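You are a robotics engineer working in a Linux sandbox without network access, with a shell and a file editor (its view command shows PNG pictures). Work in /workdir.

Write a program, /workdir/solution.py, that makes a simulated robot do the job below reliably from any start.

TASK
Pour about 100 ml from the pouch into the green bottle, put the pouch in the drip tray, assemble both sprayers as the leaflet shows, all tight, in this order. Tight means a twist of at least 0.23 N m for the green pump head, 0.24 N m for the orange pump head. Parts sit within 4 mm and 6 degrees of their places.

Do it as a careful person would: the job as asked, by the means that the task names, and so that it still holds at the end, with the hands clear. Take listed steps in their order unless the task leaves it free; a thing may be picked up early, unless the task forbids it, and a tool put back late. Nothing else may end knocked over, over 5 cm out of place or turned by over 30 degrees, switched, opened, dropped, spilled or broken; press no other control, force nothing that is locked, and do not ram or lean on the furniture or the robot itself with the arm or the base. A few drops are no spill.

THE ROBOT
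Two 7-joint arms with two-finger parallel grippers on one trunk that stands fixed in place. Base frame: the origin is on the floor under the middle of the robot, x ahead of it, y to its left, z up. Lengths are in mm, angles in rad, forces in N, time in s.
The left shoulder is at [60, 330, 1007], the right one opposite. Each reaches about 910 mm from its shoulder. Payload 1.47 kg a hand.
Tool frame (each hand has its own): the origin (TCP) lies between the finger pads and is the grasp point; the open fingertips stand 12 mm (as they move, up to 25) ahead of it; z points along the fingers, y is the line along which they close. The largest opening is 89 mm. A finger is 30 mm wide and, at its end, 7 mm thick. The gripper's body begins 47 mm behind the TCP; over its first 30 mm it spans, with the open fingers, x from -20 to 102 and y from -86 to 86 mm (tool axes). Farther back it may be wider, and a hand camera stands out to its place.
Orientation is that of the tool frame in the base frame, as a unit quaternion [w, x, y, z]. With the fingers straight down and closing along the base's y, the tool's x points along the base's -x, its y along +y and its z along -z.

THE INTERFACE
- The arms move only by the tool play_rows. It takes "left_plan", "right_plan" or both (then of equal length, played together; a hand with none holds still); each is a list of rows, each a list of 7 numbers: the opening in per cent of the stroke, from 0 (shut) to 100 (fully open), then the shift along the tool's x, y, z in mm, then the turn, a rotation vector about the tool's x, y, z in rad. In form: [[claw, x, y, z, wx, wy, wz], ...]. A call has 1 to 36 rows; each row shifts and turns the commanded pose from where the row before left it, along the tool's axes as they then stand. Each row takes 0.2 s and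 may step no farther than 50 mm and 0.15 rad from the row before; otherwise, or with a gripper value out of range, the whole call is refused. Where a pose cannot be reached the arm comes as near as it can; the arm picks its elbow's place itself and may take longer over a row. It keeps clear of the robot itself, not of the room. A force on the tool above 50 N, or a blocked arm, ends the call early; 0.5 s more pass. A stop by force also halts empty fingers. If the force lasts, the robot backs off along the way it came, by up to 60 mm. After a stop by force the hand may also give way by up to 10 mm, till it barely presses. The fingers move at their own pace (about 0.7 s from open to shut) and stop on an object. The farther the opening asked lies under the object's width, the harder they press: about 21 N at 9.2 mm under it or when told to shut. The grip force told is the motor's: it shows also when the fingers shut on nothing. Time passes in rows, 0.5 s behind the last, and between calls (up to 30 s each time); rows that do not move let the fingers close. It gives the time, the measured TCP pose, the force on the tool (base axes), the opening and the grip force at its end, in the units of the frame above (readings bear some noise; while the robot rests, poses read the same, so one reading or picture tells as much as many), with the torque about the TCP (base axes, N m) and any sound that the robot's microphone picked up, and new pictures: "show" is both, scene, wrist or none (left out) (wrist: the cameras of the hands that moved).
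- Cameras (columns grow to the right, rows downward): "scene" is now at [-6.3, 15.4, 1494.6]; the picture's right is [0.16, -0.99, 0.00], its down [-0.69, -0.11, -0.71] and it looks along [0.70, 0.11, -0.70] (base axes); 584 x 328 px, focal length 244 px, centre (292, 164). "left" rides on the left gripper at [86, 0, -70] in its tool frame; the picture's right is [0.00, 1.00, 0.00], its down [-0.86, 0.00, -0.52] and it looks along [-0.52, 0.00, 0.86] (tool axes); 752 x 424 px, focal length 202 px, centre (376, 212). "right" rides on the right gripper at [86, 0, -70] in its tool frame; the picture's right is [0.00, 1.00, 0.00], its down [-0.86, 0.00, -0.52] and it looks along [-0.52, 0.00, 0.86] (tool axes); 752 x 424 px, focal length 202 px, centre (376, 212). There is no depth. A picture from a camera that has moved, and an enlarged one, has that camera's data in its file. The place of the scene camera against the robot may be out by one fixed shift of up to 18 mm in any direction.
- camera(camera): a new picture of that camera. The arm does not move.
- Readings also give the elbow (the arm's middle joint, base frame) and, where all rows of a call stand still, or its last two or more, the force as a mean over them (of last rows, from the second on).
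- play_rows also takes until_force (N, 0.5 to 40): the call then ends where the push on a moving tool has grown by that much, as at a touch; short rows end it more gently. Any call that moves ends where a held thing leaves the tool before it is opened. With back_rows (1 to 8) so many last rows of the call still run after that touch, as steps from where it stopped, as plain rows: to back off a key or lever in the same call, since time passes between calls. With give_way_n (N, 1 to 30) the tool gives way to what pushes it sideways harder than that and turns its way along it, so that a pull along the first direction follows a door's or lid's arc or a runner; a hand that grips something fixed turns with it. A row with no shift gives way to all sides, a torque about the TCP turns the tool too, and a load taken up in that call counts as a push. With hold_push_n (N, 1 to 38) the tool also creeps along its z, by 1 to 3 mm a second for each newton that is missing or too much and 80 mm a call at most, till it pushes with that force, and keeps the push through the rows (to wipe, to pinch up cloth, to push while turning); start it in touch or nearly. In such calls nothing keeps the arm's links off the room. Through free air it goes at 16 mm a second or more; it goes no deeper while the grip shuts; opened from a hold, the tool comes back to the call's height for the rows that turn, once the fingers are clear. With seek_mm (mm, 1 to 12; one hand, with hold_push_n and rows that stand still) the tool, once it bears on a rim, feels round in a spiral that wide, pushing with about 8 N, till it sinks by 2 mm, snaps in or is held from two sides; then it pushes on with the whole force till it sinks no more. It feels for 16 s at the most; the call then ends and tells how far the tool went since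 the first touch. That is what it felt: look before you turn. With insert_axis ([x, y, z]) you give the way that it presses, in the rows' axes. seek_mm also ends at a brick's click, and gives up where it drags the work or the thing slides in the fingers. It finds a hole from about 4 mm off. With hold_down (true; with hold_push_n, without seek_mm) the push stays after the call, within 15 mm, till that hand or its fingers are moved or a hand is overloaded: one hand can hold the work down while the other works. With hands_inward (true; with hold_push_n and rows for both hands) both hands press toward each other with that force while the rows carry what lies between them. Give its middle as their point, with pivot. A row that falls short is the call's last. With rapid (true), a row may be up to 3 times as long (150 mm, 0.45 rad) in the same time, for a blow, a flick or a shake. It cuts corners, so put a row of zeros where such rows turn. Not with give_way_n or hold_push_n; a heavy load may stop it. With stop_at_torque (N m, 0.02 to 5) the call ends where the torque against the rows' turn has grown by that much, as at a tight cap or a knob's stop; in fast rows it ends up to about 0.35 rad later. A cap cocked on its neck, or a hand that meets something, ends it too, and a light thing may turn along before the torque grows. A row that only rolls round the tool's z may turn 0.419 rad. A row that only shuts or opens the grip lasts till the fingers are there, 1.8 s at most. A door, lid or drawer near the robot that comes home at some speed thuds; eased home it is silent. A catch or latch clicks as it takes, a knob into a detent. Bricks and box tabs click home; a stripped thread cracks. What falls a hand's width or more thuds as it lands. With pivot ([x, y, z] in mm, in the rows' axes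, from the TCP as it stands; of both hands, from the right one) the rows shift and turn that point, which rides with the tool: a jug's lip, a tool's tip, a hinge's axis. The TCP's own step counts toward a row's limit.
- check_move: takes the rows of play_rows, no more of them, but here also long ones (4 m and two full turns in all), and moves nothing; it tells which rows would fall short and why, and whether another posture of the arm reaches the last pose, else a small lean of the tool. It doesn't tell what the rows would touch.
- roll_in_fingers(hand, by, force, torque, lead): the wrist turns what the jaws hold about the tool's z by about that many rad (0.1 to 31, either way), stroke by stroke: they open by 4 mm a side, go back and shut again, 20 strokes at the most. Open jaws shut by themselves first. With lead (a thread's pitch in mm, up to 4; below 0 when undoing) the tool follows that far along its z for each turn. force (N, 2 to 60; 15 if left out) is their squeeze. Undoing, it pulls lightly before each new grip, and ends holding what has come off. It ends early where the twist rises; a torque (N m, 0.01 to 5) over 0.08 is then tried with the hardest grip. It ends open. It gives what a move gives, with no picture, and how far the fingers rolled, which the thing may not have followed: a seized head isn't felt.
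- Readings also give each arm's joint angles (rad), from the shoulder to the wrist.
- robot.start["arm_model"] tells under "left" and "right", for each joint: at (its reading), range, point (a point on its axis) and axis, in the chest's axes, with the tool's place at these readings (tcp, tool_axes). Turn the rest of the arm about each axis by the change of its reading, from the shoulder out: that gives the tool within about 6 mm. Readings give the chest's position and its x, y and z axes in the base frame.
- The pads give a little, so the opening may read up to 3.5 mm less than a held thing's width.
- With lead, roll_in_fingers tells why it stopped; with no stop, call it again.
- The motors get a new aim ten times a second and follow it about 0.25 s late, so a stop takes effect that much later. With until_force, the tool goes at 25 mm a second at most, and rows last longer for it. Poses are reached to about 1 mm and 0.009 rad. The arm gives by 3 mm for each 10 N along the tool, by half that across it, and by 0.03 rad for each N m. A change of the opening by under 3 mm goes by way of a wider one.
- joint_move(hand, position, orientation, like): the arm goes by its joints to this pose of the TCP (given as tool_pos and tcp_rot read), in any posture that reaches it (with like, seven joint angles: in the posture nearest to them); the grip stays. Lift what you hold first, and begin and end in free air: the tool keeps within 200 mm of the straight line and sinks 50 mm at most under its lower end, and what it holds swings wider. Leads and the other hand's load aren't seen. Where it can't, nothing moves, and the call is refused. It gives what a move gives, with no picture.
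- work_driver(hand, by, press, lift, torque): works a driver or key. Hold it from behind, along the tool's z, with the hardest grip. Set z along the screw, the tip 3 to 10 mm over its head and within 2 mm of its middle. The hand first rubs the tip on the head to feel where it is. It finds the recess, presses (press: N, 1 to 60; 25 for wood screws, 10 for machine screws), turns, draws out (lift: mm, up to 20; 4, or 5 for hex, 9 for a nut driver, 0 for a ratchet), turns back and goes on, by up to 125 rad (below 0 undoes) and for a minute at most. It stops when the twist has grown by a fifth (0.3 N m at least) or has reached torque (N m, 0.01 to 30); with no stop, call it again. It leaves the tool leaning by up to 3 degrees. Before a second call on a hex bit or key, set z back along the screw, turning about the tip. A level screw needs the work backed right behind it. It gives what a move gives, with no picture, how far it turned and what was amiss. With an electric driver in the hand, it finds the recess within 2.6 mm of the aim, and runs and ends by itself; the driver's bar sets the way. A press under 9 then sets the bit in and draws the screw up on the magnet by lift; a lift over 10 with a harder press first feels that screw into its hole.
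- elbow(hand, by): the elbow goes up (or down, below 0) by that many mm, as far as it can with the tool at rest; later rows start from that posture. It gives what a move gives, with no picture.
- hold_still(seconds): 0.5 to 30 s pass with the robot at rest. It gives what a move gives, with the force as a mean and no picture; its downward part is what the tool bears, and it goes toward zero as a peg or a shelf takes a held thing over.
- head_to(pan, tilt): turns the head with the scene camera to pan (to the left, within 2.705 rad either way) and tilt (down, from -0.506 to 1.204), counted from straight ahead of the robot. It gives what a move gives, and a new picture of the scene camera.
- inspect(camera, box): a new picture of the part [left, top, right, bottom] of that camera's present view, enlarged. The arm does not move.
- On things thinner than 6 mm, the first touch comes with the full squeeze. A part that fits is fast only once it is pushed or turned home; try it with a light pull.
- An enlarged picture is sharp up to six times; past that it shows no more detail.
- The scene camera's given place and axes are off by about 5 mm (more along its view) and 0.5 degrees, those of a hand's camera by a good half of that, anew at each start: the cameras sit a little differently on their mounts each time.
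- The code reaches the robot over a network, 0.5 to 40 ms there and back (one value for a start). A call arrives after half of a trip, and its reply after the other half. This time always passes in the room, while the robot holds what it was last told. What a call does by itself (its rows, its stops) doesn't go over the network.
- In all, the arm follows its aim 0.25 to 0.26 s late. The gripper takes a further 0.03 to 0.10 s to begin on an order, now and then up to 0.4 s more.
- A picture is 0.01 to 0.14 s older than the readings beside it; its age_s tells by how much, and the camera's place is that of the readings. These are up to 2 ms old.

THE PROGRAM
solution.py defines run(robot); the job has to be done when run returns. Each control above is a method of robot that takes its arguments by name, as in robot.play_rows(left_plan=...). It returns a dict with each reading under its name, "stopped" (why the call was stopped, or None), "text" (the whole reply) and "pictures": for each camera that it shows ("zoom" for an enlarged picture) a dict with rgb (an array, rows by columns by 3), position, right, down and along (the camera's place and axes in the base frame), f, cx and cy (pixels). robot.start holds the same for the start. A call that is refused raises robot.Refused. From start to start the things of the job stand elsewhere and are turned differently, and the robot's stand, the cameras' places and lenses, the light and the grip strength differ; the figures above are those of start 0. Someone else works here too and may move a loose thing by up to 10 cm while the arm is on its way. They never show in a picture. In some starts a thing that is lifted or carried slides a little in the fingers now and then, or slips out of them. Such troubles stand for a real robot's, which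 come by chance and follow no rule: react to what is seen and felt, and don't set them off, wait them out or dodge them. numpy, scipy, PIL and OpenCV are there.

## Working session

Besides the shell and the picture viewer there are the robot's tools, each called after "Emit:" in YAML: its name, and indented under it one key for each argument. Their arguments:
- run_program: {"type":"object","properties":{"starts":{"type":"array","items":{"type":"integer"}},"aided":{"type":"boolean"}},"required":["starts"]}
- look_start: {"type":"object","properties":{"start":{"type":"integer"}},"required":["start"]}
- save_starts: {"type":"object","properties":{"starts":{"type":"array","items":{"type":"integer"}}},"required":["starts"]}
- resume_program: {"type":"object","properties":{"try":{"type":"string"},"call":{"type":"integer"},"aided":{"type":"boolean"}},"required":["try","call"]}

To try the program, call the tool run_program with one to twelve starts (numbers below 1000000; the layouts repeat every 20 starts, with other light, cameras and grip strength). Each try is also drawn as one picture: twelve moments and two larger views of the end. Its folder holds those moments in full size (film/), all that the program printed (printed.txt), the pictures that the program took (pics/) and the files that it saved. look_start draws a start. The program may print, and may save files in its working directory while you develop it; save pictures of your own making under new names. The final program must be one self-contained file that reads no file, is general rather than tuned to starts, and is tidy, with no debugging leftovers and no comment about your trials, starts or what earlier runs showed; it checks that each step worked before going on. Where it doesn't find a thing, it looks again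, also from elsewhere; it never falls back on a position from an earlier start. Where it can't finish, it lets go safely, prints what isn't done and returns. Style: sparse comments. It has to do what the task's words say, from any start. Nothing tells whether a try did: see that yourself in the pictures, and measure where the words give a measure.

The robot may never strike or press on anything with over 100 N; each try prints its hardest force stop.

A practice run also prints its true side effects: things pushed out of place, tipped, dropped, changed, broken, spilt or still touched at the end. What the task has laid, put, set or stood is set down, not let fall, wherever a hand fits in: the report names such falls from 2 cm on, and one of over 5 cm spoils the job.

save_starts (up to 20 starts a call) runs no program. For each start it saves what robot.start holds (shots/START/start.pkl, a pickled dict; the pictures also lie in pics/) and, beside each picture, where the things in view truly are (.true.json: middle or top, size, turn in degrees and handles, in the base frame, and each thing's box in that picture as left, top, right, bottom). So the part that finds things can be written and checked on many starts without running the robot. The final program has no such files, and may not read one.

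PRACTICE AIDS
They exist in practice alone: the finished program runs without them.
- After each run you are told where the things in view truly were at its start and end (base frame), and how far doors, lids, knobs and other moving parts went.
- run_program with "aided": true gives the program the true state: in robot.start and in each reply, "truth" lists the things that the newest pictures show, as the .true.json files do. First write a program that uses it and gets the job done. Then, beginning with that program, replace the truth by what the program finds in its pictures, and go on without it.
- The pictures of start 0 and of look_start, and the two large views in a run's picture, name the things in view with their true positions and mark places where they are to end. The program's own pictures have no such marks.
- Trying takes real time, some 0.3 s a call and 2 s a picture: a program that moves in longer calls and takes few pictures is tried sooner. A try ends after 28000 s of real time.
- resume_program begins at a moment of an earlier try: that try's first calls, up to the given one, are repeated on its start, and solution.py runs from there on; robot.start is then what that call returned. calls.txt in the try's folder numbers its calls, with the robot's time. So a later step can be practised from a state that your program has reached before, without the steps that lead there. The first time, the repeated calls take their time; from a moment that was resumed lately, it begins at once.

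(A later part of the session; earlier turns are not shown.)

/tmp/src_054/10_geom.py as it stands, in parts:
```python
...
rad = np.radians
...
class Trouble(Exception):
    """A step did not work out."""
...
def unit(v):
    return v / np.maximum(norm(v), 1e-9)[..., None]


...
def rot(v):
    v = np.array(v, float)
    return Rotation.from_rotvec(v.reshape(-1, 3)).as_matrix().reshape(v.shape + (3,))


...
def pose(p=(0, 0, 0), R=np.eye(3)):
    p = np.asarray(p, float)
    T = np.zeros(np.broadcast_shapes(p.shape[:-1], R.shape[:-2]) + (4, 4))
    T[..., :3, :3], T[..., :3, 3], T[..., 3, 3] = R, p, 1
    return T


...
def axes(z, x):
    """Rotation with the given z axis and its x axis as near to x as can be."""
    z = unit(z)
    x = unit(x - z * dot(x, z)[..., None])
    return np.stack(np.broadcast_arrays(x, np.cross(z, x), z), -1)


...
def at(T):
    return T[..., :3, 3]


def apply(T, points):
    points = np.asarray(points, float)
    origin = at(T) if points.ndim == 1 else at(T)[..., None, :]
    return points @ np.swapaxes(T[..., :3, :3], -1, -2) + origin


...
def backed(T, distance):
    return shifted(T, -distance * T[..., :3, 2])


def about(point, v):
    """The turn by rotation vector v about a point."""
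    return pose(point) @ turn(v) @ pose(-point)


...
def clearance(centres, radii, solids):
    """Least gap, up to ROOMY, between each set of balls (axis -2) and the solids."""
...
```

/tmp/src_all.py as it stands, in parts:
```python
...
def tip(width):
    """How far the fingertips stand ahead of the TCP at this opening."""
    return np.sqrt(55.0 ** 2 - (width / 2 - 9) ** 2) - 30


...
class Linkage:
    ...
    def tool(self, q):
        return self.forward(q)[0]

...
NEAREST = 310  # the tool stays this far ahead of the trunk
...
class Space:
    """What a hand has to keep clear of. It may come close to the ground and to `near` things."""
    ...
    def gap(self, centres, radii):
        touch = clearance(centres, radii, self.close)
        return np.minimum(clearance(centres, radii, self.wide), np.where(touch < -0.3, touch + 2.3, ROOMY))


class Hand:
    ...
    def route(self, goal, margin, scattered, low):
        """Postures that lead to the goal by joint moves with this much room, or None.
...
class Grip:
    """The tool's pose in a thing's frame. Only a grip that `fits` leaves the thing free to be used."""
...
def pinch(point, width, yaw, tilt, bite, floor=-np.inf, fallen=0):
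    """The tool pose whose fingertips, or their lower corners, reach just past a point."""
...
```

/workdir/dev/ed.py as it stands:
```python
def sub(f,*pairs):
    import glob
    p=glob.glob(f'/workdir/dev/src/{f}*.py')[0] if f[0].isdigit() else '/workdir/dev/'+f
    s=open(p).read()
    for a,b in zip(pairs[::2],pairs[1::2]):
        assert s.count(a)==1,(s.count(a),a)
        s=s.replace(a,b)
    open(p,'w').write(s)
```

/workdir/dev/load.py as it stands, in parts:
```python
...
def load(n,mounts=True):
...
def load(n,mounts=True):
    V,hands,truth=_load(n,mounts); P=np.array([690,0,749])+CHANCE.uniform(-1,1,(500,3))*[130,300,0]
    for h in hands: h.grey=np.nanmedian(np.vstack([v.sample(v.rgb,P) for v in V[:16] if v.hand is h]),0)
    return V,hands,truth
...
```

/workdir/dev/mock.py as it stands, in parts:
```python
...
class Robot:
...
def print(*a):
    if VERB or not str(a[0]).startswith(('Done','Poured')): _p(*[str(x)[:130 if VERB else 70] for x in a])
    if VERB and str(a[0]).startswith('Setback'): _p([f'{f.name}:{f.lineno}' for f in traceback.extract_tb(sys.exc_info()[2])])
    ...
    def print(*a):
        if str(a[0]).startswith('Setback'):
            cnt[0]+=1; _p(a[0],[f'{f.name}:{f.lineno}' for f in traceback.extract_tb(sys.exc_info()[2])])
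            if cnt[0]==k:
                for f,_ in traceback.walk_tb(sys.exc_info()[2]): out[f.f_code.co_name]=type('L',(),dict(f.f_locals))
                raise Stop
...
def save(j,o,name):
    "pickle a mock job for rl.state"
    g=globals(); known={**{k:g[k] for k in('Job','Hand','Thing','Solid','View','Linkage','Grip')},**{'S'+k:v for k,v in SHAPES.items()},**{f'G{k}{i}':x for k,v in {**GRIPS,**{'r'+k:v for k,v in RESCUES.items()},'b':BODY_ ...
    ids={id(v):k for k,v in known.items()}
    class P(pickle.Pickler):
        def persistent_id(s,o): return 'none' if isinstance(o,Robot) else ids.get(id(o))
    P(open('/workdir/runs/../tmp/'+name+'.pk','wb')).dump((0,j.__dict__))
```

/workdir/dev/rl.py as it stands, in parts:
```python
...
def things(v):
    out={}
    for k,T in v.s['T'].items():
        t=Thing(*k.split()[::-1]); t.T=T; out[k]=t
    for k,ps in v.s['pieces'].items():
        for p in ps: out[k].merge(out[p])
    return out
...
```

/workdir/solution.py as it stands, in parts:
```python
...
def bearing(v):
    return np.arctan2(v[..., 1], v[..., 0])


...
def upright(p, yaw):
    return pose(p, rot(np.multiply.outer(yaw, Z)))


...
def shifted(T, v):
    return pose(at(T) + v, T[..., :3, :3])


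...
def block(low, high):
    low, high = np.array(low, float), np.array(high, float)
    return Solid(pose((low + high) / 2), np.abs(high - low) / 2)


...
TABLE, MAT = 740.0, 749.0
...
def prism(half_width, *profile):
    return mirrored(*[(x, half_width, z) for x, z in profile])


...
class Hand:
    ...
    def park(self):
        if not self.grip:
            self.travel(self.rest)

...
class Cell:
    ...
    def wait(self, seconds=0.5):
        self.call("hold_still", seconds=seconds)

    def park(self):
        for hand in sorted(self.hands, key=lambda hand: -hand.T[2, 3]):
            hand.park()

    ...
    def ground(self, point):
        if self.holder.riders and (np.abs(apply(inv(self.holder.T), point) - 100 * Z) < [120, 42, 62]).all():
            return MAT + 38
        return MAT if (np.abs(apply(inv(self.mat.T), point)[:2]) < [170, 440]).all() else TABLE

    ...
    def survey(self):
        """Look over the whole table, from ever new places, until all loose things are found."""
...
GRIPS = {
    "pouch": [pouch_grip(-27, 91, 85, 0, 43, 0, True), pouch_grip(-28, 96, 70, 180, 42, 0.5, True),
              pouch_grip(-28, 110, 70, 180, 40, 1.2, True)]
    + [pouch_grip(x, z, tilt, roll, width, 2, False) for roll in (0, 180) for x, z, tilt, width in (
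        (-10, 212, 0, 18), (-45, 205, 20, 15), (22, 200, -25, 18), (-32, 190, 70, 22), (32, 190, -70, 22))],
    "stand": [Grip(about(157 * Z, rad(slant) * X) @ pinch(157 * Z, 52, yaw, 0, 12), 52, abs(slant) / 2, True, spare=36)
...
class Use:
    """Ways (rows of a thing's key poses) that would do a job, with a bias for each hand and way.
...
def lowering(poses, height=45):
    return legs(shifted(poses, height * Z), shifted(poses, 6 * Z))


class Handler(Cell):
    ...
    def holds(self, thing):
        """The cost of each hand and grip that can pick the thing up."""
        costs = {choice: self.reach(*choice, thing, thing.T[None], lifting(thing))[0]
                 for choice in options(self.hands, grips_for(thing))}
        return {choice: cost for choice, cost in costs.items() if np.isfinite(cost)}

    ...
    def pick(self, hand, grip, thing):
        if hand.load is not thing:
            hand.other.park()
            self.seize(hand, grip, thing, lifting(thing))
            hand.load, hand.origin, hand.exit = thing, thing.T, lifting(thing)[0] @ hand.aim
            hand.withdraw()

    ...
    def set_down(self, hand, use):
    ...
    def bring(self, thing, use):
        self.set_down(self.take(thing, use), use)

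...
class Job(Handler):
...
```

```bash
cd /workdir; cat dev/src/80_job.py
```

```text
# ---------------------------------------------------------------- the job

LIP, PURPLE_CORNER = np.array([[61, 0, 231.0], [53, 0, 233.0]])
DOSE, ML_PER_MM, ML_PER_NEWTON = 100, 1.95, 102
DRY_TILT = 64  # degrees; nothing runs out of the pouch yet
RUN_DOWN, LEAD, TIGHT = 5.6, 0.58, 0.42  # mm, mm per rad, N m

# A part goes along `way` to `T`, both in its parent's frame. It starts `standoff` mm before, meets the
# `rim` so many mm before if it is off, and `stops` this near if not. `mesh` spaces the tries along its x and y.
Seat = collections.namedtuple("Seat", "T way standoff rim stops mesh")
SEATS = {
    "bottle": Seat(pose([75, 0, 8]), -Z, 50, 30, 6, (1.3, 0.9, 0)),
    "tube": Seat(pose([0, 0, 9]), -Z, 162, 147, 12, (5, 3, 0)),
    "head": Seat(pose([0, 0, 140.3]), -Z, 42, 13, 4, (0.9, 0.9, 0)),
    "trigger": Seat(pose([24, 0, 23.3], axes(X, -Z)), -X, 65, 18, 4, (1.0, 0.45, 0)),
    "nozzle": Seat(pose([34.3, 0, 44.4], axes(X, -Z)), -X, 55, 8, 12, (1.0, 0.45, 0)),
    "hood": Seat(pose([-7.5, 0, 33.5]), -Z, 50, 21, 5, (0.4, 0.7, 0)),
}
SPIRAL = np.sqrt(np.arange(24))[:, None] * heading(2.4 * np.arange(24))


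def tipping(bottle, way, degrees):
    """Poses of the pouch as it tips toward a bearing, till its lip is just over the bottle's mouth."""
    tilt = rad(np.array(degrees, float))
    above = np.maximum(10 + 24 / np.tan(np.clip(tilt, 0.25, 1.57)), 230 * np.cos(tilt) - 82)
    before = 4.5 + 34 * np.cos(np.minimum(1.3 * tilt, 1.57)) ** 2
    lip = at(bottle) + np.outer(150 + above, Z) - np.outer(before, heading(way))
    return pose(lip, rot(way * Z) @ rot(np.outer(tilt, Y))) @ pose(-LIP)


def filling(view, bottle):
    """How many ml the bottle holds, from how high its far wall shows blue. The label hides more than 100."""
    ahead = unit((at(bottle.T) - at(view.T)) * (X + Y))
    depths = np.arange(1, 52, 0.5)
    points = (at(bottle.T) + 20 * ahead + np.outer(np.arange(-14, 14, 0.5), np.cross(Z, ahead))
              + np.outer(depths + 2, Z)[:, None])
    wet = ndimage.median_filter((view.sample(view.mask("blue"), points) > 0).mean(1), 7) > 0.55
    return ML_PER_MM * depths[wet].max(initial=0)


def swung(view, hand):
    """The pouch's pose, by where the view shows its corner, and by how many degrees it has swung in the fingers."""
    T, patch = hand.load.T, np.mgrid[-17:18:2, :1, -17:18:2].reshape(3, -1).T
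    inside = (patch[:, 0] < 0) & (patch[:, 2] < 0)
    degrees, slide = np.mgrid[-12:12.1:0.25, -8:9].reshape(2, -1)
    poses = about(apply(hand.T, 20 * Z), np.outer(rad(degrees), T[:3, 1])) @ T @ pose(np.outer(slide, Z))
    seen = view.sample(view.mask("purple") > view.mask("blue"), apply(poses, PURPLE_CORNER + patch)) > 0
    score = seen[:, inside].mean(1) - 1.5 * seen[:, ~inside].mean(1) - np.abs(slide) / 100
    best = score.argmax()
    return (poses[best], degrees[best]) if score[best] > 0.8 else (T, 0)


def swivels(T, angle):
    return [about(at(T), share * angle * Z) for share in (0.25, 0.5, 0.75, 1)]


class Job(Handler):
    full_weight, tilt = None, DRY_TILT

    def watching(self, hand, T, alone):
        """Ways to bring the camera down to where it sees the level in a bottle at this pose edge on."""
        eyes = viewpoints(at(T) + 45 * Z, (200, 260, 340, 440), range(-180, 180, 10), (0, 4), np.pi)
        places, bottle = at(eyes @ LENS), self.parts["bottle", "green"]
        screens = self.screens(bottle, self.pouch) if alone else self.screens(bottle) + hand.other.solids()
        hidden = blocked(places[:, None], at(T) + rings((15, 30), (15, 50))[::4], screens).any(1)
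        bias = np.where(hidden, np.inf, norm(places - at(T)) / 200 + (places[:, 2] - T[2, 3] - 55) / 10)
        if not alone:
            bias += 5 * (unit(places - at(T)) @ unit(self.pouch.T[:3, 2] * (X + Y))) ** 2
        return eyes[:, None], Space(hand, skip=[bottle, self.pouch] * alone, alone=alone), hand_balls(STROKE), bias

    def pouring(self, T):
        ways = rad(np.arange(-180, 180, 15))
        tips = np.array([tipping(T, way, range(0, 100, 16)) for way in ways])
        use = Use(self, self.pouch, tips, self.whim(len(ways)), [self.parts["bottle", "green"]], lets_go=False)
        for hand in self.hands:
            eyes, *rest = self.watching(hand.other, T, True)
            apart = np.abs(wrap(bearing(at(T) - at(eyes @ LENS)) - ways))
            costs = hand.other.rate(eyes, *rest, enough=np.inf, least=12)[0]
            use.bias[hand] += np.where(apart > 1.1, costs[:, None] / 4 + 2 * (apart > 2.35), np.inf).min(0)
        return use

    def can_pour(self, T):
        use = self.pouring(T)
        return any(use.costs(*choice).min() < 7 + self.setbacks for choice in options(self.hands, GRIPS["pouch"][:3]))

    def stowing(self):
        askew = np.tile([0, 10, -10, 20, -20, 28, -28], 2)
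        poses = self.tray.T @ upright(4 * Z, rad(askew + np.repeat([0, 180], 7)))
        return Use(self, self.pouch, lowering(poses), np.abs(askew) / 12, [self.tray], any_grip=True)

    def weigh(self, hand, seconds):
        self.wait(seconds)
        return -hand.force[2] * ML_PER_NEWTON

    def watch(self, hand, bottle):
        return self.photo(hand, apply(bottle.T, rings((26, 0), (26, 185))))

    def trickle(self, hand, bottle, way):
        """Tip the pouch bit by bit until it runs, and back when the bottle has its dose."""
        def tip_to(*degrees):
            hand.go(*tipping(bottle.T, way, degrees) @ inv(hand.hold))

        levels, losses = [filling(self.watch(hand.other, bottle), bottle)] * 3, []
        try:
            tip_to(*np.arange(DRY_TILT, self.tilt, 1), self.tilt)
            while self.tilt < 98 and len(levels) < 200:
                view = self.watch(hand.other, bottle)
                levels.append(filling(view, bottle))
                losses.append(self.full_weight + hand.force[2] * ML_PER_NEWTON)
                flow = np.clip((levels[-1] - levels[-3]) / 2, 0, 10)
                if levels[-1] + 0.6 * flow > DOSE - 6 or sum(losses[-8:]) / 8 > DOSE + 10:
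                    break
                T, degrees = swung(view, hand)
                astray = norm(apply(T, LIP) - apply(self.pouch.T, LIP)) > 1.8
                if astray:
                    hand.hold, self.tilt = inv(hand.T) @ T, self.tilt + degrees
                if flow < 1.5:
                    self.tilt += 0.6 if self.tilt > DRY_TILT + 8 or levels[-1] else 2
                if astray or flow < 1.5:
                    tip_to(self.tilt)
        finally:
            tip_to(*np.arange(self.tilt - 3, DRY_TILT, -3), DRY_TILT)
            self.tilt -= 3

    def pour(self):
        bottle = self.parts["bottle", "green"]
        if not self.carrier(self.pouch):
            self.gather([block([-65, -40, 0], [65, 40, 255]).moved(self.tray.T)])
        if lean(bottle.T) > 0.1 or not self.can_pour(bottle.T):
            spots_ = (spot for spot in self.free_spots(bottle, [640, 60]) if self.can_pour(pose(spot)))
            self.bring(bottle, self.standing(bottle, itertools.islice(spots_, 4)))
        bottle.T = bottle.resting(np.eye(4), bottle.middle(), self.ground(bottle.middle()))
        use = self.pouring(bottle.T)
        hand = self.take(self.pouch, use, self.stowing())
        way = bearing(self.offer(hand, use, bottle)[0, :3, 0])
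        hand.other.park()
        if not bottle.wet:
            self.full_weight = self.weigh(hand, 25)
        hand.go(*tipping(bottle.T, way, range(0, DRY_TILT, 4)) @ inv(hand.hold))
        self.examine(hand)
        hand.settle(tipping(bottle.T, way, [DRY_TILT])[0] @ inv(hand.hold))
        hand.other.begin(*self.watching(hand.other, bottle.T, False), enough=20, least=10)
        view = self.photo(hand.other, apply(bottle.T, bottle.outline))
        if align(bottle, bottle.T[None], [view], (4, 3), self.screens(bottle), 5 * NUDGE)[1][0] < 0.25:
            raise Trouble(f"the {bottle} is not under the spout")
        self.refine(bottle, [view], 3 * SLIDING, 4)
        for _ in range(4):
            seen = filling(self.watch(hand.other, bottle), bottle)
            weighed = self.full_weight - self.weigh(hand, 25) if bottle.wet else 0
            if seen > DOSE - 12 or weighed > DOSE - 6:
                break
            bottle.wet = True
            self.trickle(hand, bottle, way)
            self.wait(2)
        else:
            raise Trouble("too little has run into the bottle")
        print(f"Poured {seen:.0f} ml by the level and {weighed:.0f} ml by the weight.")
        hand.other.park()
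        hand.go(*tipping(bottle.T, way, range(DRY_TILT, -1, -4)) @ inv(hand.hold))
        hand.exit = None

    def stow(self):
        self.bring(self.pouch, self.stowing())
        self.study(self.pouch)
        foot = apply(inv(self.tray.T) @ self.pouch.T, self.pouch.outline[self.pouch.outline[:, 2] < 1])
        if lean(self.pouch.T) > 0.1 or (np.abs(foot[:, :2]) > [92, 50]).any():
            raise Trouble("the pouch does not stand in the tray")
        self.pouch.seat_on(self.tray)

    def crowding(self, poses):
        """The loose things, and for each whether it is in the way of the holder at each pose."""
        things = [thing for thing in self.loose() if thing.kind not in ("holder", "tube")]
        crowds = []
        for thing in things:
            local = np.abs(apply(inv(poses) @ thing.T, thing.shape.balls[:, :3]))[..., :2]
            beside = norm(np.maximum(local - [120, 42], 0)) - thing.shape.balls[:, 3]
            to_axis = norm(np.abs(apply(inv(poses), thing.middle()))[:, :2] - [75, 0])
            crowds.append((beside.min(1) < 22) | (to_axis < 100))
        return things, np.array(crowds)

    def site_holder(self):
        """Have the holder where both hands can work on both bottles, with room round it."""
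        holder = self.holder
        sites = np.array([holder.T] + [upright([x, y, MAT], rad(yaw + askew)) for x, y, yaw, askew in
                                       itertools.product(range(575, 650, 15), range(-80, 61, 20), (-90, 90), (-15, 0, 15))])
        left, right = (norm((apply(sites, [[-75, 0, 0], [75, 0, 0]]) - hand.link.shoulder)[..., :2])
                       for hand in self.hands)
        corners = apply(inv(self.mat.T) @ sites, mirrored((-120, 42, 0), (120, 42, 0)))
        fixed = clearance(apply(sites, holder.shape.balls[:, :3]), 60, solids_of([self.stand, self.tray]))
        workable = ((np.minimum(left, right) < 640) & (np.maximum(left, right) < 730)).all(1)
        workable &= (corners[..., 0].min(1) > -168) & (fixed > 0)
        things, crowds = self.crowding(sites)
        cost = (2 * crowds.sum(0) + np.maximum(left, right).max(1) / 30 + norm(twist(holder.T, sites))
                + 2 * (np.arange(len(sites)) > 0) + self.whim(len(sites)) + np.where(workable, 0, np.inf))
        best = cost.argmin()
        reserved = [solid.moved(sites[best]) for solid in (
            block([-135, -55, 0], [135, 55, 72]), block([-110, -35, 0], [110, 35, 205]))]
        for thing in sorted(itertools.compress(things, crowds[:, best]), key=lambda thing: -thing.middle()[2]):
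            self.put_aside(thing, reserved)
        if best > 0:
            self.bring(holder, Use(self, holder, lowering(sites[[best]])))
        self.study(holder)
        if norm(at(holder.T) - at(sites[best])) > 20 or lean(holder.T) > 0.05:
            raise Trouble("the holder does not stand where it should")
        holder.T = upright([*at(holder.T)[:2], MAT], bearing(holder.T[:3, 0]))
        self.refine(holder, holder.views, RESTING)
        self.gather(reserved)

    def seat(self, part, parent):
        seat = SEATS[part.kind]
        if part.kind == "bottle" and part.colour == "green":
            return seat._replace(T=shifted(seat.T, -150 * X))
        return seat

    def ways_in(self, part, parent, poses):
        seat = self.seat(part, parent)
        ways = legs(shifted(seat.T, -seat.standoff * seat.way), seat.T)
        return (poses[:, None, None] @ ways @ part.shape.spins[:, None]).reshape(-1, 2, 4, 4)

    def insert(self, hand, parent, planned):
        """Push the load to its seat. Where it bears on the rim, feel for the opening close by."""
        hand.other.park()
        part, seat = hand.load, self.seat(hand.load, parent)
        goal = parent.T @ seat.T
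        if part.shape.is_round or parent.shape.is_round:
            goal = pose(at(goal), axes(goal[:3, 2], planned[:3, 0]))
        way = parent.T[:3, :3] @ seat.way
        target, steady, self.sounds = goal @ inv(hand.hold), hand.other.T, ""
        for offset in seat.mesh * SPIRAL @ goal[:3, :3].T:
            aim = shifted(target, offset)
            if part.kind == "tube":  # it can only hang askew
                aim = about(at(target), np.cross(way, offset) / 150) @ target
            try:
                hand.settle(shifted(aim, -(seat.rim + 6) * way))
                hand.exit = shifted(hand.aim, (seat.rim + 6 - seat.standoff) * way)
                if not hand.feel((seat.rim + 12) * way, 3, step=2 + seat.rim / 50) and way[2] < -0.5:
                    raise Trouble(f"the {part} meets nothing at its seat")
            except Slipped:  # it may have fallen into its seat
                hand.jaws(hand.grip.opening)
                part.T = goal
                hand.clasp(part, hand.grip)
                hand.load = part
                return goal, way
            if "snap" in self.sounds or (at(target) - at(hand.T)) @ way < seat.stops:
                return goal, way
            hand.go(shifted(hand.aim, -4 * way))
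            if norm(at(hand.other.T) - at(steady)) > 0.8:  # a stop leaves it where it was pushed to
                hand.other.aim = hand.other.T
                hand.other.go(steady)
        raise Trouble(f"the {part} does not go in")

    def drop_in(self, part, parent):
        use = Use(self, part, self.ways_in(part, parent, parent.T[None]), near=[parent, self.holder])
        hand = self.take(part, use)
        goal, _ = self.insert(hand, parent, self.offer(hand, use, parent)[-1])
        hand.load, part.T = None, goal
        part.seat_on(parent)
        if part.kind == "bottle":
            part.widen(rings((35, 30.3)))
        hand.let_go()

    def fit_bottle(self, colour):
        if self.setbacks and not self.holder.riders and not any(hand.load for hand in self.hands):
            self.site_holder()
        if not self.parts["bottle", colour].parent:
            self.drop_in(self.parts["bottle", colour], self.holder)

    def fit_tube(self, colour):
        if not self.parts["tube", colour].parent:
            self.drop_in(self.parts["tube", colour], self.parts["bottle", colour])

    def twist_felt(self, hand):
        readings = []
        for _ in range(4):
            self.wait()
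            readings.append((hand.torque[2] - hand.other.torque[2]) / 2)
        return np.mean(readings)

    def screw(self, hand, head, bottle):
        """Run the head down in half turns while the bottle can still slip, then tighten it by feel."""
        start, depth = hand.T, bottle.T[2, 3] + SEATS["head"].T[2, 3] - head.T[2, 3]

        def wound(stroke, angle, push):
            sunk = min(LEAD * (stroke * np.pi + angle), RUN_DOWN - np.clip(depth, 0, RUN_DOWN))
            return about(at(head.T), -angle * Z) @ shifted(start, -(sunk + push) * Z)

        hand.other.jaws(49)
        felt = [0] * 6
        for stroke in range(6):
            if stroke == 3:
                hand.other.jaws(0)
            for angle in np.linspace(0, np.pi, 40)[1:] if stroke >= 3 else ():
                hand.go(wound(stroke, angle, 4), angle=0.03)
                felt.append(self.twist_felt(hand))
                if np.mean(felt[-3:]) > TIGHT or np.mean(felt[-2:]) > TIGHT + 0.1 or np.mean(felt[-6:]) > TIGHT - 0.07:
                    hand.go(wound(stroke, angle - 0.03, 0))
                    return
            if stroke < 3:
                hand.go(*(wound(stroke, angle, 5) for angle in np.linspace(0, np.pi, 5)), angle=0.14)
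            hand.go(wound(stroke, np.pi, 0))
            hand.jaws(hand.grip.opening)
            hand.go(*(wound(stroke, angle, -28) for angle in np.linspace(np.pi, 0, 3)), wound(stroke + 1, 0, 0),
                    step=15, angle=0.145)
            hand.jaws(0)
            hand.hold = hand.hold @ turn(np.pi * Z)
        raise Trouble(f"the {head} does not get tight")

    def fit_head(self, colour):
        head, bottle, tube = (self.parts[kind, colour] for kind in ("head", "bottle", "tube"))
        near = [bottle, tube, self.holder]
        if head.parent:
            self.restudy(self.hands[int(head.T[1, 3] < 0)], head)
            hand = self.hold_on(options(self.hands, GRIPS["head"][:2]), head, swivels(head.T, -3.2), near, True)
            self.hold_on(options([hand.other], BODY_GRIPS), bottle, near=near)
        else:
            ways = self.ways_in(head, bottle, bottle.T @ attitudes((0 * X, 24)))
            ways = np.concatenate([ways] + [move @ ways[:, 1:] for move in swivels(bottle.T, -3.2)], 1)
            use = Use(self, head, ways, self.whim(len(ways)), near)
            for hand in self.hands:
                use.bias[hand] += min(self.reach(hand.other, grip, bottle, bottle.T[None], (), near)[0]
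                                      for grip in BODY_GRIPS)
            hand = self.take(head, use)
            planned = self.offer(hand, use, bottle)[0]
            self.hold_on(options([hand.other], BODY_GRIPS), bottle, near=near)
            self.insert(hand, bottle, planned)
            hand.load = None
            head.seat_on(bottle)
        self.screw(hand, head, bottle)
        yaw = bearing((hand.T @ hand.hold)[:3, 0])
        head.T = upright([*at(hand.T @ hand.hold)[:2], MAT + 8 + SEATS["head"].T[2, 3] - RUN_DOWN], yaw)
        hand.let_go()
        hand.other.let_go()
        hand.other.park()

    def swivel(self, head, yaw):
        """Turn a sprayer in the holder so that it points this way."""
        for _ in range(5):
            hand = self.hands[int(head.T[1, 3] < 0)]
            hand.other.park()
            self.restudy(hand, head)
            angle = wrap(yaw - bearing(head.T[:3, 0]))
            if abs(angle) < 0.05:
                return
            grips = HOODED_GRIPS if self.parts["hood", head.colour].parent else GRIPS["head"][:2]
            moves = swivels(head.T, angle if abs(angle) < 2.2 else angle / 2)
            hand = self.hold_on(options(self.hands, grips), head, moves, head.parent.family(), True)
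            hand.go(*(move @ hand.aim for move in moves), angle=0.1)
            head.parent.move(moves[-1] @ head.parent.T)
            hand.let_go()
        raise Trouble(f"the {head} does not turn")

    def press_home(self, hand, goal, way):
        """Push till the part snaps in. If that isn't heard, try it with a pull."""
        home = shifted(hand.aim, way * ((at(goal @ inv(hand.hold)) - at(hand.aim)) @ way))
        for _ in range(10):
            if "snap" in self.sounds or -hand.force @ way > 18:
                break
            hand.play(shifted(hand.aim, 2 * way))
        self.wait()
        if "snap" not in self.sounds:
            pull, least = (8, 8) if hand.other.grip else (5, 0.4)
            hand.play(shifted(home, -pull * way), step=4)
            self.wait(6)
            if "snap" not in self.sounds and hand.force @ way < least:
                raise Trouble(f"the {hand.load} has not snapped in")
        hand.play(home)

    def snapping(self, part, head, poses):
        """The use of fitting a part to the head at any of its poses."""
        use = Use(self, part, self.ways_in(part, head, poses), near=head.parent.family(), skip=head.family())
        for hand in self.hands if part.kind != "hood" else ():
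            use.helper = np.repeat(poses, len(part.shape.spins), 0) @ HEAD_GRIPS[0].T
            steadying = [self.reach(hand.other, grip, head, poses, (), head.parent.family()) for grip in HEAD_GRIPS]
            bias = np.min(steadying, 0) + 2 * (np.arange(len(poses)) > 0) + self.whim(len(poses))
            use.bias[hand] += np.repeat(bias, len(part.shape.spins))
        return use

    def present(self, head, part):
        """Turn the head toward the hand that will bring the part."""
        def fetching(hand, grip):
            from_above = (part.T @ part.shape.spins @ grip.T)[:, 2, 2].min() < -0.6
            regripping = 17 - 5 * from_above - 5 * any(hand is able for able, _ in holds)
            return min(holds.get((hand, grip), np.inf), regripping)

        holds = self.access(part)
        yaws = bearing(head.T[:3, 0]) + rad(np.arange(0, 360, 15))
        use = self.snapping(part, head, upright(at(head.T), yaws))
        costs = [use.costs(*choice) + fetching(*choice) for choice in options(self.hands, GRIPS[part.kind])]
        self.swivel(head, yaws[np.min(costs, 0).argmin() // len(part.shape.spins)])

    def snap_on(self, kind, colour):
        part, head = self.parts[kind, colour], self.parts["head", colour]
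        if part.parent:
            return
        if not self.carrier(part):
            self.present(head, part)
        use = self.snapping(part, head, head.T[None])
        hand = self.take(part, use)
        planned = self.offer(hand, use, head)[-1]
        if kind != "hood":
            self.hold_on(options([hand.other], HEAD_GRIPS), head, near=head.parent.family())
        goal, way = self.insert(hand, head, planned)
        self.press_home(hand, goal, way)
        hand.load, part.T = None, goal
        head.merge(part)
        hand.let_go()
        if hand.other.grip:
            hand.other.let_go()

    def return_stand(self):
        if self.stand_home is not None:
            self.bring(self.stand, Use(self, self.stand, lowering(self.stand_home[None])))

    def line_up(self):
        for colour in COLOURS:
            self.swivel(self.parts["head", colour], bearing(self.holder.T[:3, 0]))
        self.park()

    def free_hands(self, keep):
        """Back out of close quarters, and set down what is held unless it is of a kind to keep."""
        for hand in sorted(self.hands, key=lambda hand: not hand.load):
            with contextlib.suppress(Trouble):
                hand.withdraw()
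        for hand in self.hands:
            thing = hand.load
            if thing and thing.kind not in keep:
                with contextlib.suppress(Trouble):
                    hand.other.park()
                    if thing.kind == "tube":
                        self.set_down(hand, Use(self, thing, lowering(hand.origin[None], 156), near=[self.stand]))
                    elif thing is self.stand:
                        self.set_down(hand, Use(self, thing, lowering(hand.origin[None])))
                    else:
                        self.set_down(hand, self.standing(thing, self.free_spots(thing, at(hand.origin)[:2])))

    def attempt(self, step, *arguments):
        """Do a step. After a setback, clear the hands, look round again and start the step over."""
        for self.setbacks in range(6):
            try:
                if self.setbacks:
                    self.free_hands(keep=SHAPES if self.setbacks % 2 else ["tube"])
                if (self.setbacks or self.unseen) and not any(hand.load for hand in self.hands):
                    self.survey()
                step(*arguments)
                return True
            except (Trouble, self.robot.Refused) as trouble:
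                print(f"Setback: {trouble}.")
        return False

    def steps(self):
        yield "pour into the green bottle", self.pour
        yield "put the pouch in the drip tray", self.stow
        yield "set out the holder", self.site_holder
        for kind, step in (("bottle", self.fit_bottle), ("tube", self.fit_tube), ("head", self.fit_head)):
            for colour in COLOURS:
                yield f"fit the {colour} sprayer's {kind}", step, colour
        for colour in COLOURS:
            for kind in ("trigger", "nozzle", "hood"):
                yield f"fit the {colour} {kind}", self.snap_on, kind, colour
        yield "leave the tube stand in its place", self.return_stand
        yield "line up the sprayers", self.line_up


def run(robot):
    job = Job(robot)
    steps = list(job.steps())
    while steps and job.attempt(*steps[0][1:]):
        print(f"Done: {steps.pop(0)[0]}.")
    if steps:
        with contextlib.suppress(Trouble, robot.Refused):
            job.free_hands(keep=())
            job.park()
        print(f"Not done: {', '.join(name for name, *_ in steps)}.")
```

```bash
cd /workdir; grep -n -i -A14 '"stand"\|STAND' dev/src/20_models.py | head -60; sed -n 1,60p dev/src/40_kin.py
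```

```text
38:    """Solids stand for a thing at rest, balls for it when carried, patches for how it looks.
39-
40-    A patch is a colour ("own" is the thing's) and points that span it. The first patch
41-    shows about `span` mm wide, at one of the `heights` over the table. The thing rests in one
42-    of its `stances`, `perch` mm over the ground. Its outline may be `rough` by so many mm,
43-    and a share of it is `vivid` enough to be seen.
44-    """
45-
46-    def __init__(self, solids, balls=(), patches=(), stances=None, span=None, heights=None,
47-                 is_round=False, perch=0, rough=0.4, vivid=1.0):
48-        self.solids, self.patches = solids, patches
49-        self.balls = np.vstack([np.zeros((0, 4)), *balls])
50-        self.stances, self.span, self.heights = stances, span, heights
51-        self.perch, self.rough, self.vivid = perch, rough, vivid
52-        self.spins = attitudes((0 * X, 12 if is_round else 1))
--
118:    "stand": Shape(
119-        [block([-48, -32, 0], [48, 32, 159])],
120-        [beads([x, y, 20], [x, y, 142], 20) for x in (-30, 30) for y in (-14, 14)]
121-        + [beads([-42, y, 8], [42, y, 8], 8) for y in (-26, 26)]),
122-    "mat": Shape([block([-170, -440, 0], [170, 440, 9])]),
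123-}
124-
125-
126-class Thing:
127-    """Something on the table or in a hand. What is seated on it rides along."""
128-
129-    def __init__(self, kind, colour=None):
130-        self.kind, self.colour, self.T = kind, colour, None
131-        self.parent, self.riders, self.views, self.pieces = None, [], [], [self]
132-        self.wet = kind == "pouch"


# ---------------------------------------------------------------- arm model

UPPER, FORE, WRIST = (52.5, 293.0), (77.5, 342.5), (76.0, 247.0)  # sideways offset, length
STRETCH = 640.0
UNBENT = 0.1  # below this angle of joint 6 the wrist is bent back
STROKE = 88.9
LENS = pose([86, 0, -70], axes(np.array([-0.517, 0, 0.856]), Y))


def tip(width):
    """How far the fingertips stand ahead of the TCP at this opening."""
    return np.sqrt(55.0 ** 2 - (width / 2 - 9) ** 2) - 30


def knuckle(width):
    return 47 + 0.38 * width, -41 - 0.08 * width - 0.0024 * width ** 2


def hand_balls(width):
    """Rows of x, y, z, radius that cover the hand, in the tool frame."""
    t, y = tip(width), width / 2
    ky, kz = knuckle(width)
    half = [(x, y + 3.5, t - z, 3.5) for x in (-11.5, 0, 11.5) for z in (3.5, 11)]
    half += [(x, y + 7, t - z, 8) for x in (-8, 8) for z in (18, 31)]
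    half += [(0, y + 9, t - 45, 14), (0, (y + 9 + ky) / 2, (t - 45 + kz) / 2, 12),
             (0, ky, kz, 12), (0, ky - 15, kz - 14, 12), (0, 11, -67, 25), (0, 32, -67, 25),
             (0, 24, -95, 33), (0, 14, -128, 41), (0, 46, -160, 16), (-44, 6, -97, 15),
             (-44, 6, -113, 15)]
    middle = [(0, 0, -165, 45), (0, 0, -205, 50), (0, 0, -268, 62),
              (90, 0, -82, 23), (65, 0, -103, 14), (48, 0, -115, 14)]
    return np.vstack([half, np.array(half) * [1, -1, 1, 1], middle])


def hand_solids(width):
    t, y = tip(width), width / 2
    ky, kz = knuckle(width)
    return [block([-15, y, t - 52], [15, y + 15, t]), block([-15, -y, t - 52], [15, -y - 15, t]),
            block([-9, -ky - 7, kz - 25], [9, ky + 7, kz + 14]),
            block([-22, -51, -80], [22, 51, -47]), block([-37, -51, -175], [37, 51, -80]),
            block([72, -14, -99], [107, 14, -65]), rod([85, 0, -88], [30, 0, -128], 9),
            block([-57, -16, -123], [0, 16, -87]), rod([0, 0, -175], [0, 0, -315], 48)]


def spin(a, b, angle):
    c, s = np.cos(angle)[..., None], np.sin(angle)[..., None]
    return c * a + s * b, c * b - s * a


def swing(a, b, axis):
    return np.arctan2(dot(np.cross(a, b), axis), dot(a, b))


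class Linkage:
    """Kinematics of one arm. Every method takes batches."""

    def __init__(self, model, chest):
        self.shoulder = np.array(model["point"][0]) + chest
        flip = np.sign(model["axis"][0][2])
```

```bash
cd /workdir; ls -d */053* 2>/dev/null; ls runs 2>/dev/null | tail -3; d=$(ls -d */053* | head -1); ls $d/pics; python3 - <<E
from PIL import Image
import glob
f=sorted(glob.glob('$d/pics/*zoom*.png'))
ims=[Image.open(x).resize((752,424)) for x in f]
S=Image.new('RGB',(1504,848))
for i,m in enumerate(ims[:4]): S.paste(m,((i%2)*752,(i//2)*424))
S.save('/tmp/s.png')
E
```

```text
runs/053_start19
054_start60
054_start61
054_start63
000_left.json
000_left.png
000_right.json
000_right.png
000_scene.json
000_scene.png
007_zoom.json
007_zoom.png
012_zoom.json
012_zoom.png
016_zoom.json
016_zoom.png
022_zoom.json
022_zoom.png
032_right.json
032_right.png
```

View /tmp/s.png

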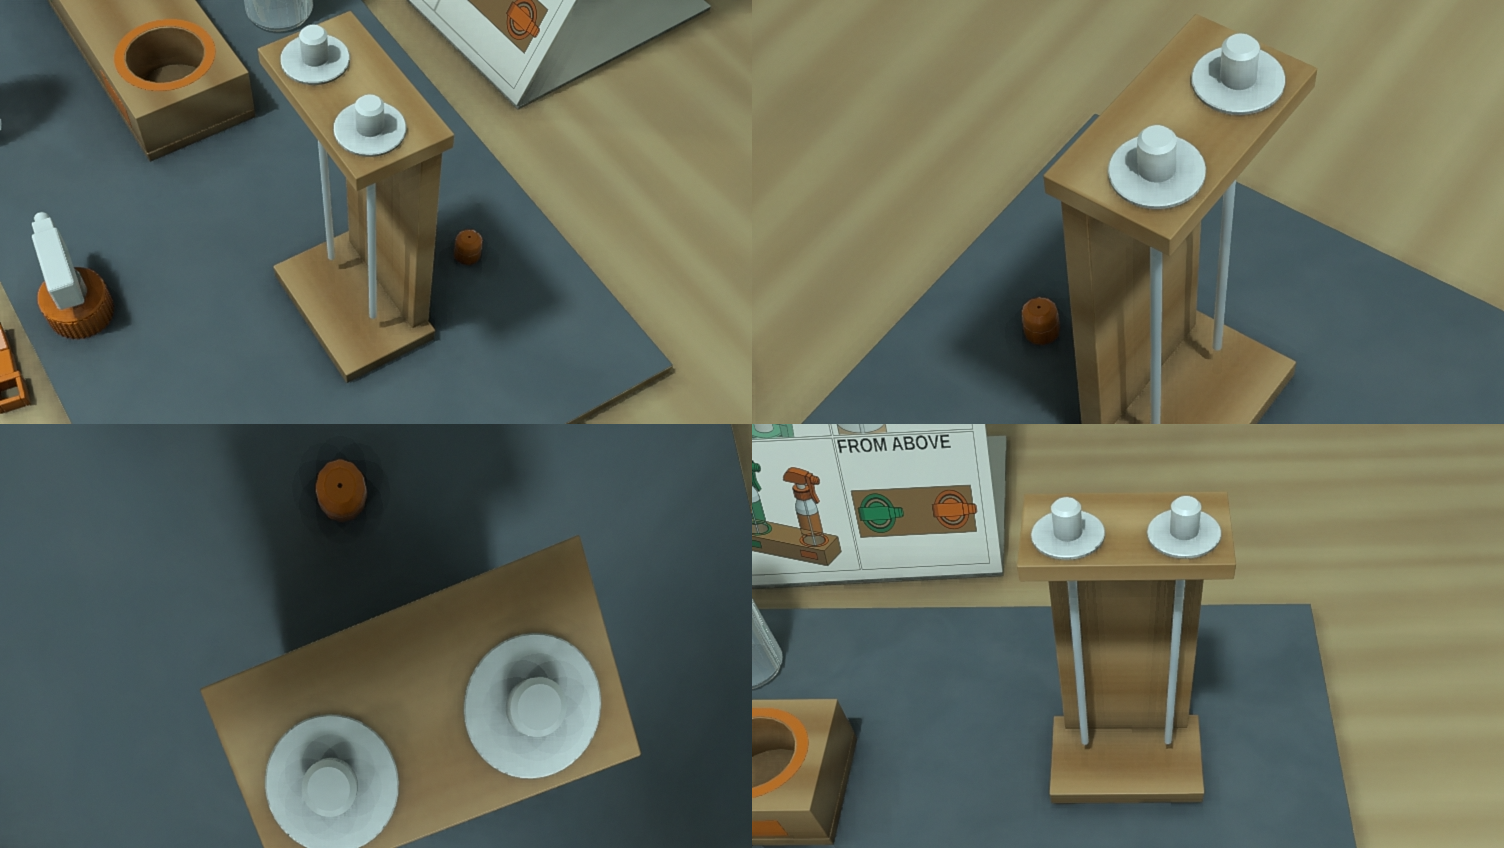

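```bash
cd /workdir/dev; grep -n -B1 -A4 "class Trouble\|class NoWay\|class Slipped\|def axes" src/10_geom.py; python3 - <<'E'
from ed import sub
sub('50','''    def route(self, goal, margin, scattered, low):
        """Postures that lead to the goal by joint moves with this much room, or None.

        A low route keeps the tool close over the table.
        """
        space, balls = Space(self), self.balls()
        solids = space.close + space.wide
        nearest, highest = (490, 90 + max(self.T[2, 3], self.link.tool(goal)[2, 3], 900)) if low else (NEAREST, 2000)

        def gaps(Q):
            T = self.link.tool(Q)
            return np.min([clearance(apply(T, balls[:, :3]), balls[:, 3], solids), T[:, 0, 3] - nearest,
                           clearance(*self.link.balls(Q), solids) + 8, highest - T[:, 2, 3]], 0)
''','''    def route(self, goal, margin, scattered, nearest):
        """Postures that lead to the goal by joint moves with this much room, or None.

        The tool keeps ahead of `nearest`, and if that is over the table it also keeps low.
        """
        space, balls = Space(self), self.balls()
        solids = space.close + space.wide
        highest = 90 + max(self.T[2, 3], self.link.tool(goal)[2, 3], 900) if nearest > NEAREST else 2000

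        def gaps(Q):
            T = self.link.tool(Q)
            return np.array([clearance(apply(T, balls[:, :3]), balls[:, 3], solids), T[:, 0, 3] - nearest,
                             clearance(*self.link.balls(Q), solids) + 8, highest - T[:, 2, 3]])
''',
'np.minimum(gap[0] + ramp, gap[-1] + ramp[::-1])','np.minimum(gap[:, :1] + ramp, gap[:, -1:] + ramp[::-1])',
'if self.load and self.load.wet:','if self.load and (self.load.wet or self.load is self.cell.stand):',
'nodes[gaps(nodes) > margin]','nodes[gaps(nodes).min(0) > margin]',
'''        ways = (self.route(goal, margin, scattered, low) for low in ([True, False] if self.load else [False])
                for margin, scattered in [(18, 0), (10, 60), (6, 120)] + [(5, 200)] * (0 if low else 2))
''','''        efforts = [(18, 0), (10, 60), (6, 120), (5, 200), (5, 200)]
        bounds = [(550, 2), (490, 3)] * bool(self.load) + [(NEAREST, 5)]  # a load keeps away from the table's edge
        ways = (self.route(goal, *effort, nearest) for nearest, count in bounds for effort in efforts[:count])
''')
sub('70','''def holder_grip(''','''def stand_grip(yaw, side):
    R = rot(rad(yaw) * Z) @ axes(unit(-Y - 0.01 * Z), side * X)
    T = pose([0, -7, 157.5] - tip(8) * R[:, 2], R)
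    return Grip(T, 8, abs(yaw) / 60, True, spare=30, entry=backed(T, 55))


def holder_grip(''',
'''    "stand": [Grip(about(157 * Z, rad(slant) * X) @ pinch(157 * Z, 52, yaw, 0, 12), 52, abs(slant) / 2, True, spare=36)
              for yaw in ACROSS for slant in (0, 4, -4, 8, -8)],
''','''    "stand": [stand_grip(yaw, side) for yaw in (0, 20, -20, 40, -40) for side in (1, -1)]
    + [Grip(pinch(157 * Z, 52, yaw, 0, 22), 52, 6, True, spare=36) for yaw in ACROSS],
''')
sub('60','''                    a, b = (at(tube.T) * (X + Y) for tube in tubes)
''','''                    a, b = sorted((at(tube.T) * (X + Y) for tube in tubes), key=lambda place: place[1])
''','raise Trouble("could not find the "','raise Missing("could not find the "')
sub('80','''        for self.setbacks in range(6):
            try:''','''        searches = 0
        for self.setbacks in range(6):
            try:''','''                print(f"Setback: {trouble}.")
''','''                print(f"Setback: {trouble}.")
                searches += isinstance(trouble, Missing)
                if searches == 2:
                    break
''')
E
```

```text
20-
21:class Trouble(Exception):
22-    """A step did not work out."""
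23-
24-
25:class NoWay(Trouble):
26-    """An arm cannot get to a pose."""
27-
28-
29:class Slipped(Trouble):
30-    """A thing has left the fingers."""
31-
32-
33-# ---------------------------------------------------------------- geometry
--
82-
83:def axes(z, x):
84-    """Rotation with the given z axis and its x axis as near to x as can be."""
85-    z = unit(z)
86-    x = unit(x - z * dot(x, z)[..., None])
87-    return np.stack(np.broadcast_arrays(x, np.cross(z, x), z), -1)
```

```bash
cd /workdir/dev; python3 - <<'E'
from ed import sub
sub('10','''    """A thing has left the fingers."""
''','''    """A thing has left the fingers."""


class Missing(Trouble):
    """A thing is nowhere to be seen."""
''')
E
cat > /tmp/exp.py <<'E'

def run(robot):
    np.set_printoptions(precision=1,suppress=True)
    job=Job(robot); h=job.hands[1]; job.park()
    def tubes():
        r=robot.camera(camera='scene'); return [(np.round(t['centre'],1).tolist(),t['tilt']) for t in r['truth'] if 'tube' in t['name']]
    robot.head_to(pan=-0.3,tilt=0.7)
    print(tubes())
    c=np.array([710.,-270,MAT])
    st=job.stand; st.T=upright(c,rad(90)); job.mat.T=upright([640,0,TABLE],0)
    job.unseen=[block([460,-100,740],[1000,900,1010]),block([460,-900,740],[640,0,800])]
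    job.confirm=lambda *a:None
    H=job.holds(st); print([(a.name,GRIPS['stand'].index(g),round(c,1)) for (a,g),c in H.items()])
    a,g=min(H,key=H.get)
    job.pick(a,g,st); job.wait(2); print('w',a.width,a.force,a.torque,at(a.T),tubes())
    job.set_down(a,Use(job,st,lowering(shifted(upright(c,rad(90)),[0,-100,0])[None])))
    print(tubes())
    job.bring(st,Use(job,st,lowering(upright(c,rad(90))[None])))
    job.park(); print(tubes())
E
cd ..; cat dev/src/*.py /tmp/exp.py > solution.py; python3 - <<E
import pickle
L=pickle.load(open('data/layouts.pk','rb'))
print(type(L)); x=L[0] ; print(type(x), list(x)[:3] if isinstance(x,dict) else x[0])
E
```

```text
<class 'dict'>
<class 'dict'> ['pouch', 'green bottle', 'spray drip']
```

Emit:
run_program:
  starts: [55]
  aided: true

```text
start 55: the program crashed; ended at 13 s after 7 calls; force stops 0; side effects: spray orange bottle is still touched; picture: runs/055_start55/film.png
truly, at the start (base frame, mm): pouch middle [730.0, 452.0, 874.0], turned 88.0 degrees; green bottle middle [697.0, 182.0, 824.0], turned 94.0 degrees; spray drip top [850.0, 300.0, 753.0], turned -90.0 degrees; bottle holder middle [718.0, 75.0, 768.0], turned -9.0 degrees; dip tube middle [760.0, -244.0, 848.0], turned -90.0 degrees; orange bottle middle [672.0, -330.0, 824.0], turned -52.0 degrees; dip tube middle [760.0, -296.0, 848.0], turned -90.0 degrees; green pump head middle [674.0, -41.0, 775.0], turned -58.0 degrees; green trigger lever middle [558.0, 113.0, 747.0], turned 77.0 degrees; green nozzle middle [654.0, 331.0, 757.0], turned 167.0 degrees; green sprayer hood middle [661.0, 495.0, 756.0], turned 120.0 degrees; orange pump head middle [588.0, -386.0, 775.0], turned 93.0 degrees; orange trigger lever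 middle [591.0, -242.0, 756.0], turned -118.0 degrees; orange sprayer hood middle [663.0, -415.0, 760.0], turned 130.0 degrees
truly, at the end (base frame, mm): pouch middle [730.0, 452.0, 874.0], turned 88.0 degrees; green bottle middle [697.0, 182.0, 824.0], turned 94.0 degrees; spray drip top [850.0, 300.0, 753.0], turned -90.0 degrees; bottle holder middle [718.0, 75.0, 768.0], turned -9.0 degrees; dip tube middle [760.0, -244.0, 848.0], turned -90.0 degrees; orange bottle middle [676.0, -332.0, 825.0], turned -57.0 degrees; dip tube middle [760.0, -296.0, 848.0], turned -90.0 degrees; green pump head middle [674.0, -41.0, 775.0], turned -58.0 degrees; green trigger lever middle [558.0, 113.0, 747.0], turned 77.0 degrees; green nozzle middle [654.0, 331.0, 757.0], turned 167.0 degrees; green sprayer hood middle [661.0, 495.0, 756.0], turned 120.0 degrees; orange pump head middle [588.0, -386.0, 775.0], turned 93.0 degrees; orange trigger lever middle [591.0, -242.0, 756.0], turned -118.0 degrees; orange sprayer hood middle [663.0, -415.0, 760.0], turned 130.0 degrees; tube stand middle [760.0, -270.0, 830.0], turned -90.0 degrees; sprayer board middle [740.0, 30.0, 744.0], turned -90.0 degrees
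[([760.0, -244.0, 848.0], 0), ([760.0, -296.0, 848.0], 0)]
[('right', 0, np.float64(2.3)), ('right', 1, np.float64(2.3)), ('right', 2, np.float64(1.4)), ('right', 3, np.float64(1.4)), ('right', 4, np.float64(3.4)), ('right', 5, np.float64(2.8)), ('right', 6, np.float64(1.5)), ('right', 7, np.float64(1.4)), ('right', 10, np.float64(6.3)), ('right', 11, np.float64(6.4))]
Traceback (most recent call last):
  File "solution.py", line 2277, in run
    job.pick(a,g,st); job.wait(2); print('w',a.width,a.force,a.torque,at(a.T),tubes())
    ~~~~~~~~^^^^^^^^
  File "solution.py", line 1634, in pick
    self.seize(hand, grip, thing, lifting(thing))
    ~~~~~~~~~~^^^^^^^^^^^^^^^^^^^^^^^^^^^^^^^^^^^
  File "solution.py", line 1620, in seize
    hand.clasp(thing, grip)
    ~~~~~~~~~~^^^^^^^^^^^^^
  File "solution.py", line 1102, in clasp
    self.settle(self.exit)
    ~~~~~~~~~~~^^^^^^^^^^^
  File "solution.py", line 919, in settle
    self.go(T, step=15)
    ~~~~~~~^^^^^^^^^^^^
  File "solution.py", line 915, in go
    raise NoWay(f"the {self.name} arm fell short")
<run_path>.NoWay: the right arm fell short
```

```bash
cd /workdir; cat > /tmp/exp.py <<'E'

def run(robot):
    np.set_printoptions(precision=1,suppress=True)
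    job=Job(robot); job.survey()
    def tubes():
        r=robot.camera(camera='scene'); return [(np.round(t['centre'],1).tolist(),t['tilt']) for t in r['truth'] if 'tube' in t['name']]
    robot.head_to(pan=-0.3,tilt=0.7)
    st=job.stand; home=st.T
    print(tubes(),at(home),np.degrees(bearing(home[:3,0])))
    for t in job.tubes: job.things.remove(t)
    H=job.holds(st); print([(a.name,GRIPS['stand'].index(g),float(round(c,1))) for (a,g),c in H.items()])
    a,g=min(H,key=H.get)
    job.pick(a,g,st); job.wait(2); print('w',a.width,a.force,a.torque,at(a.T),tubes())
    poses=shifted(home,np.mgrid[-100:1:50,-200:-99:40,:1].reshape(3,-1).T)
    poses=poses[[all(job.ground(c)==MAT for c in apply(T, prism(42, (-58, 0), (58, 0)))) or all(job.ground(c)==TABLE for c in apply(T, prism(42, (-58, 0), (58, 0)))) for T in poses]]
    poses=np.vstack([poses,shifted(home,[0,-60,0])[None]])
    poses[:,2,3]=[job.ground(at(T)) for T in poses]
    job.set_down(a,Use(job,st,lowering(poses)))
    print(tubes(),at(st.T))
    job.bring(st,Use(job,st,lowering(home[None])))
    job.park(); print(tubes())
E
cat dev/src/*.py /tmp/exp.py > solution.py
```

```text
(no output)
```

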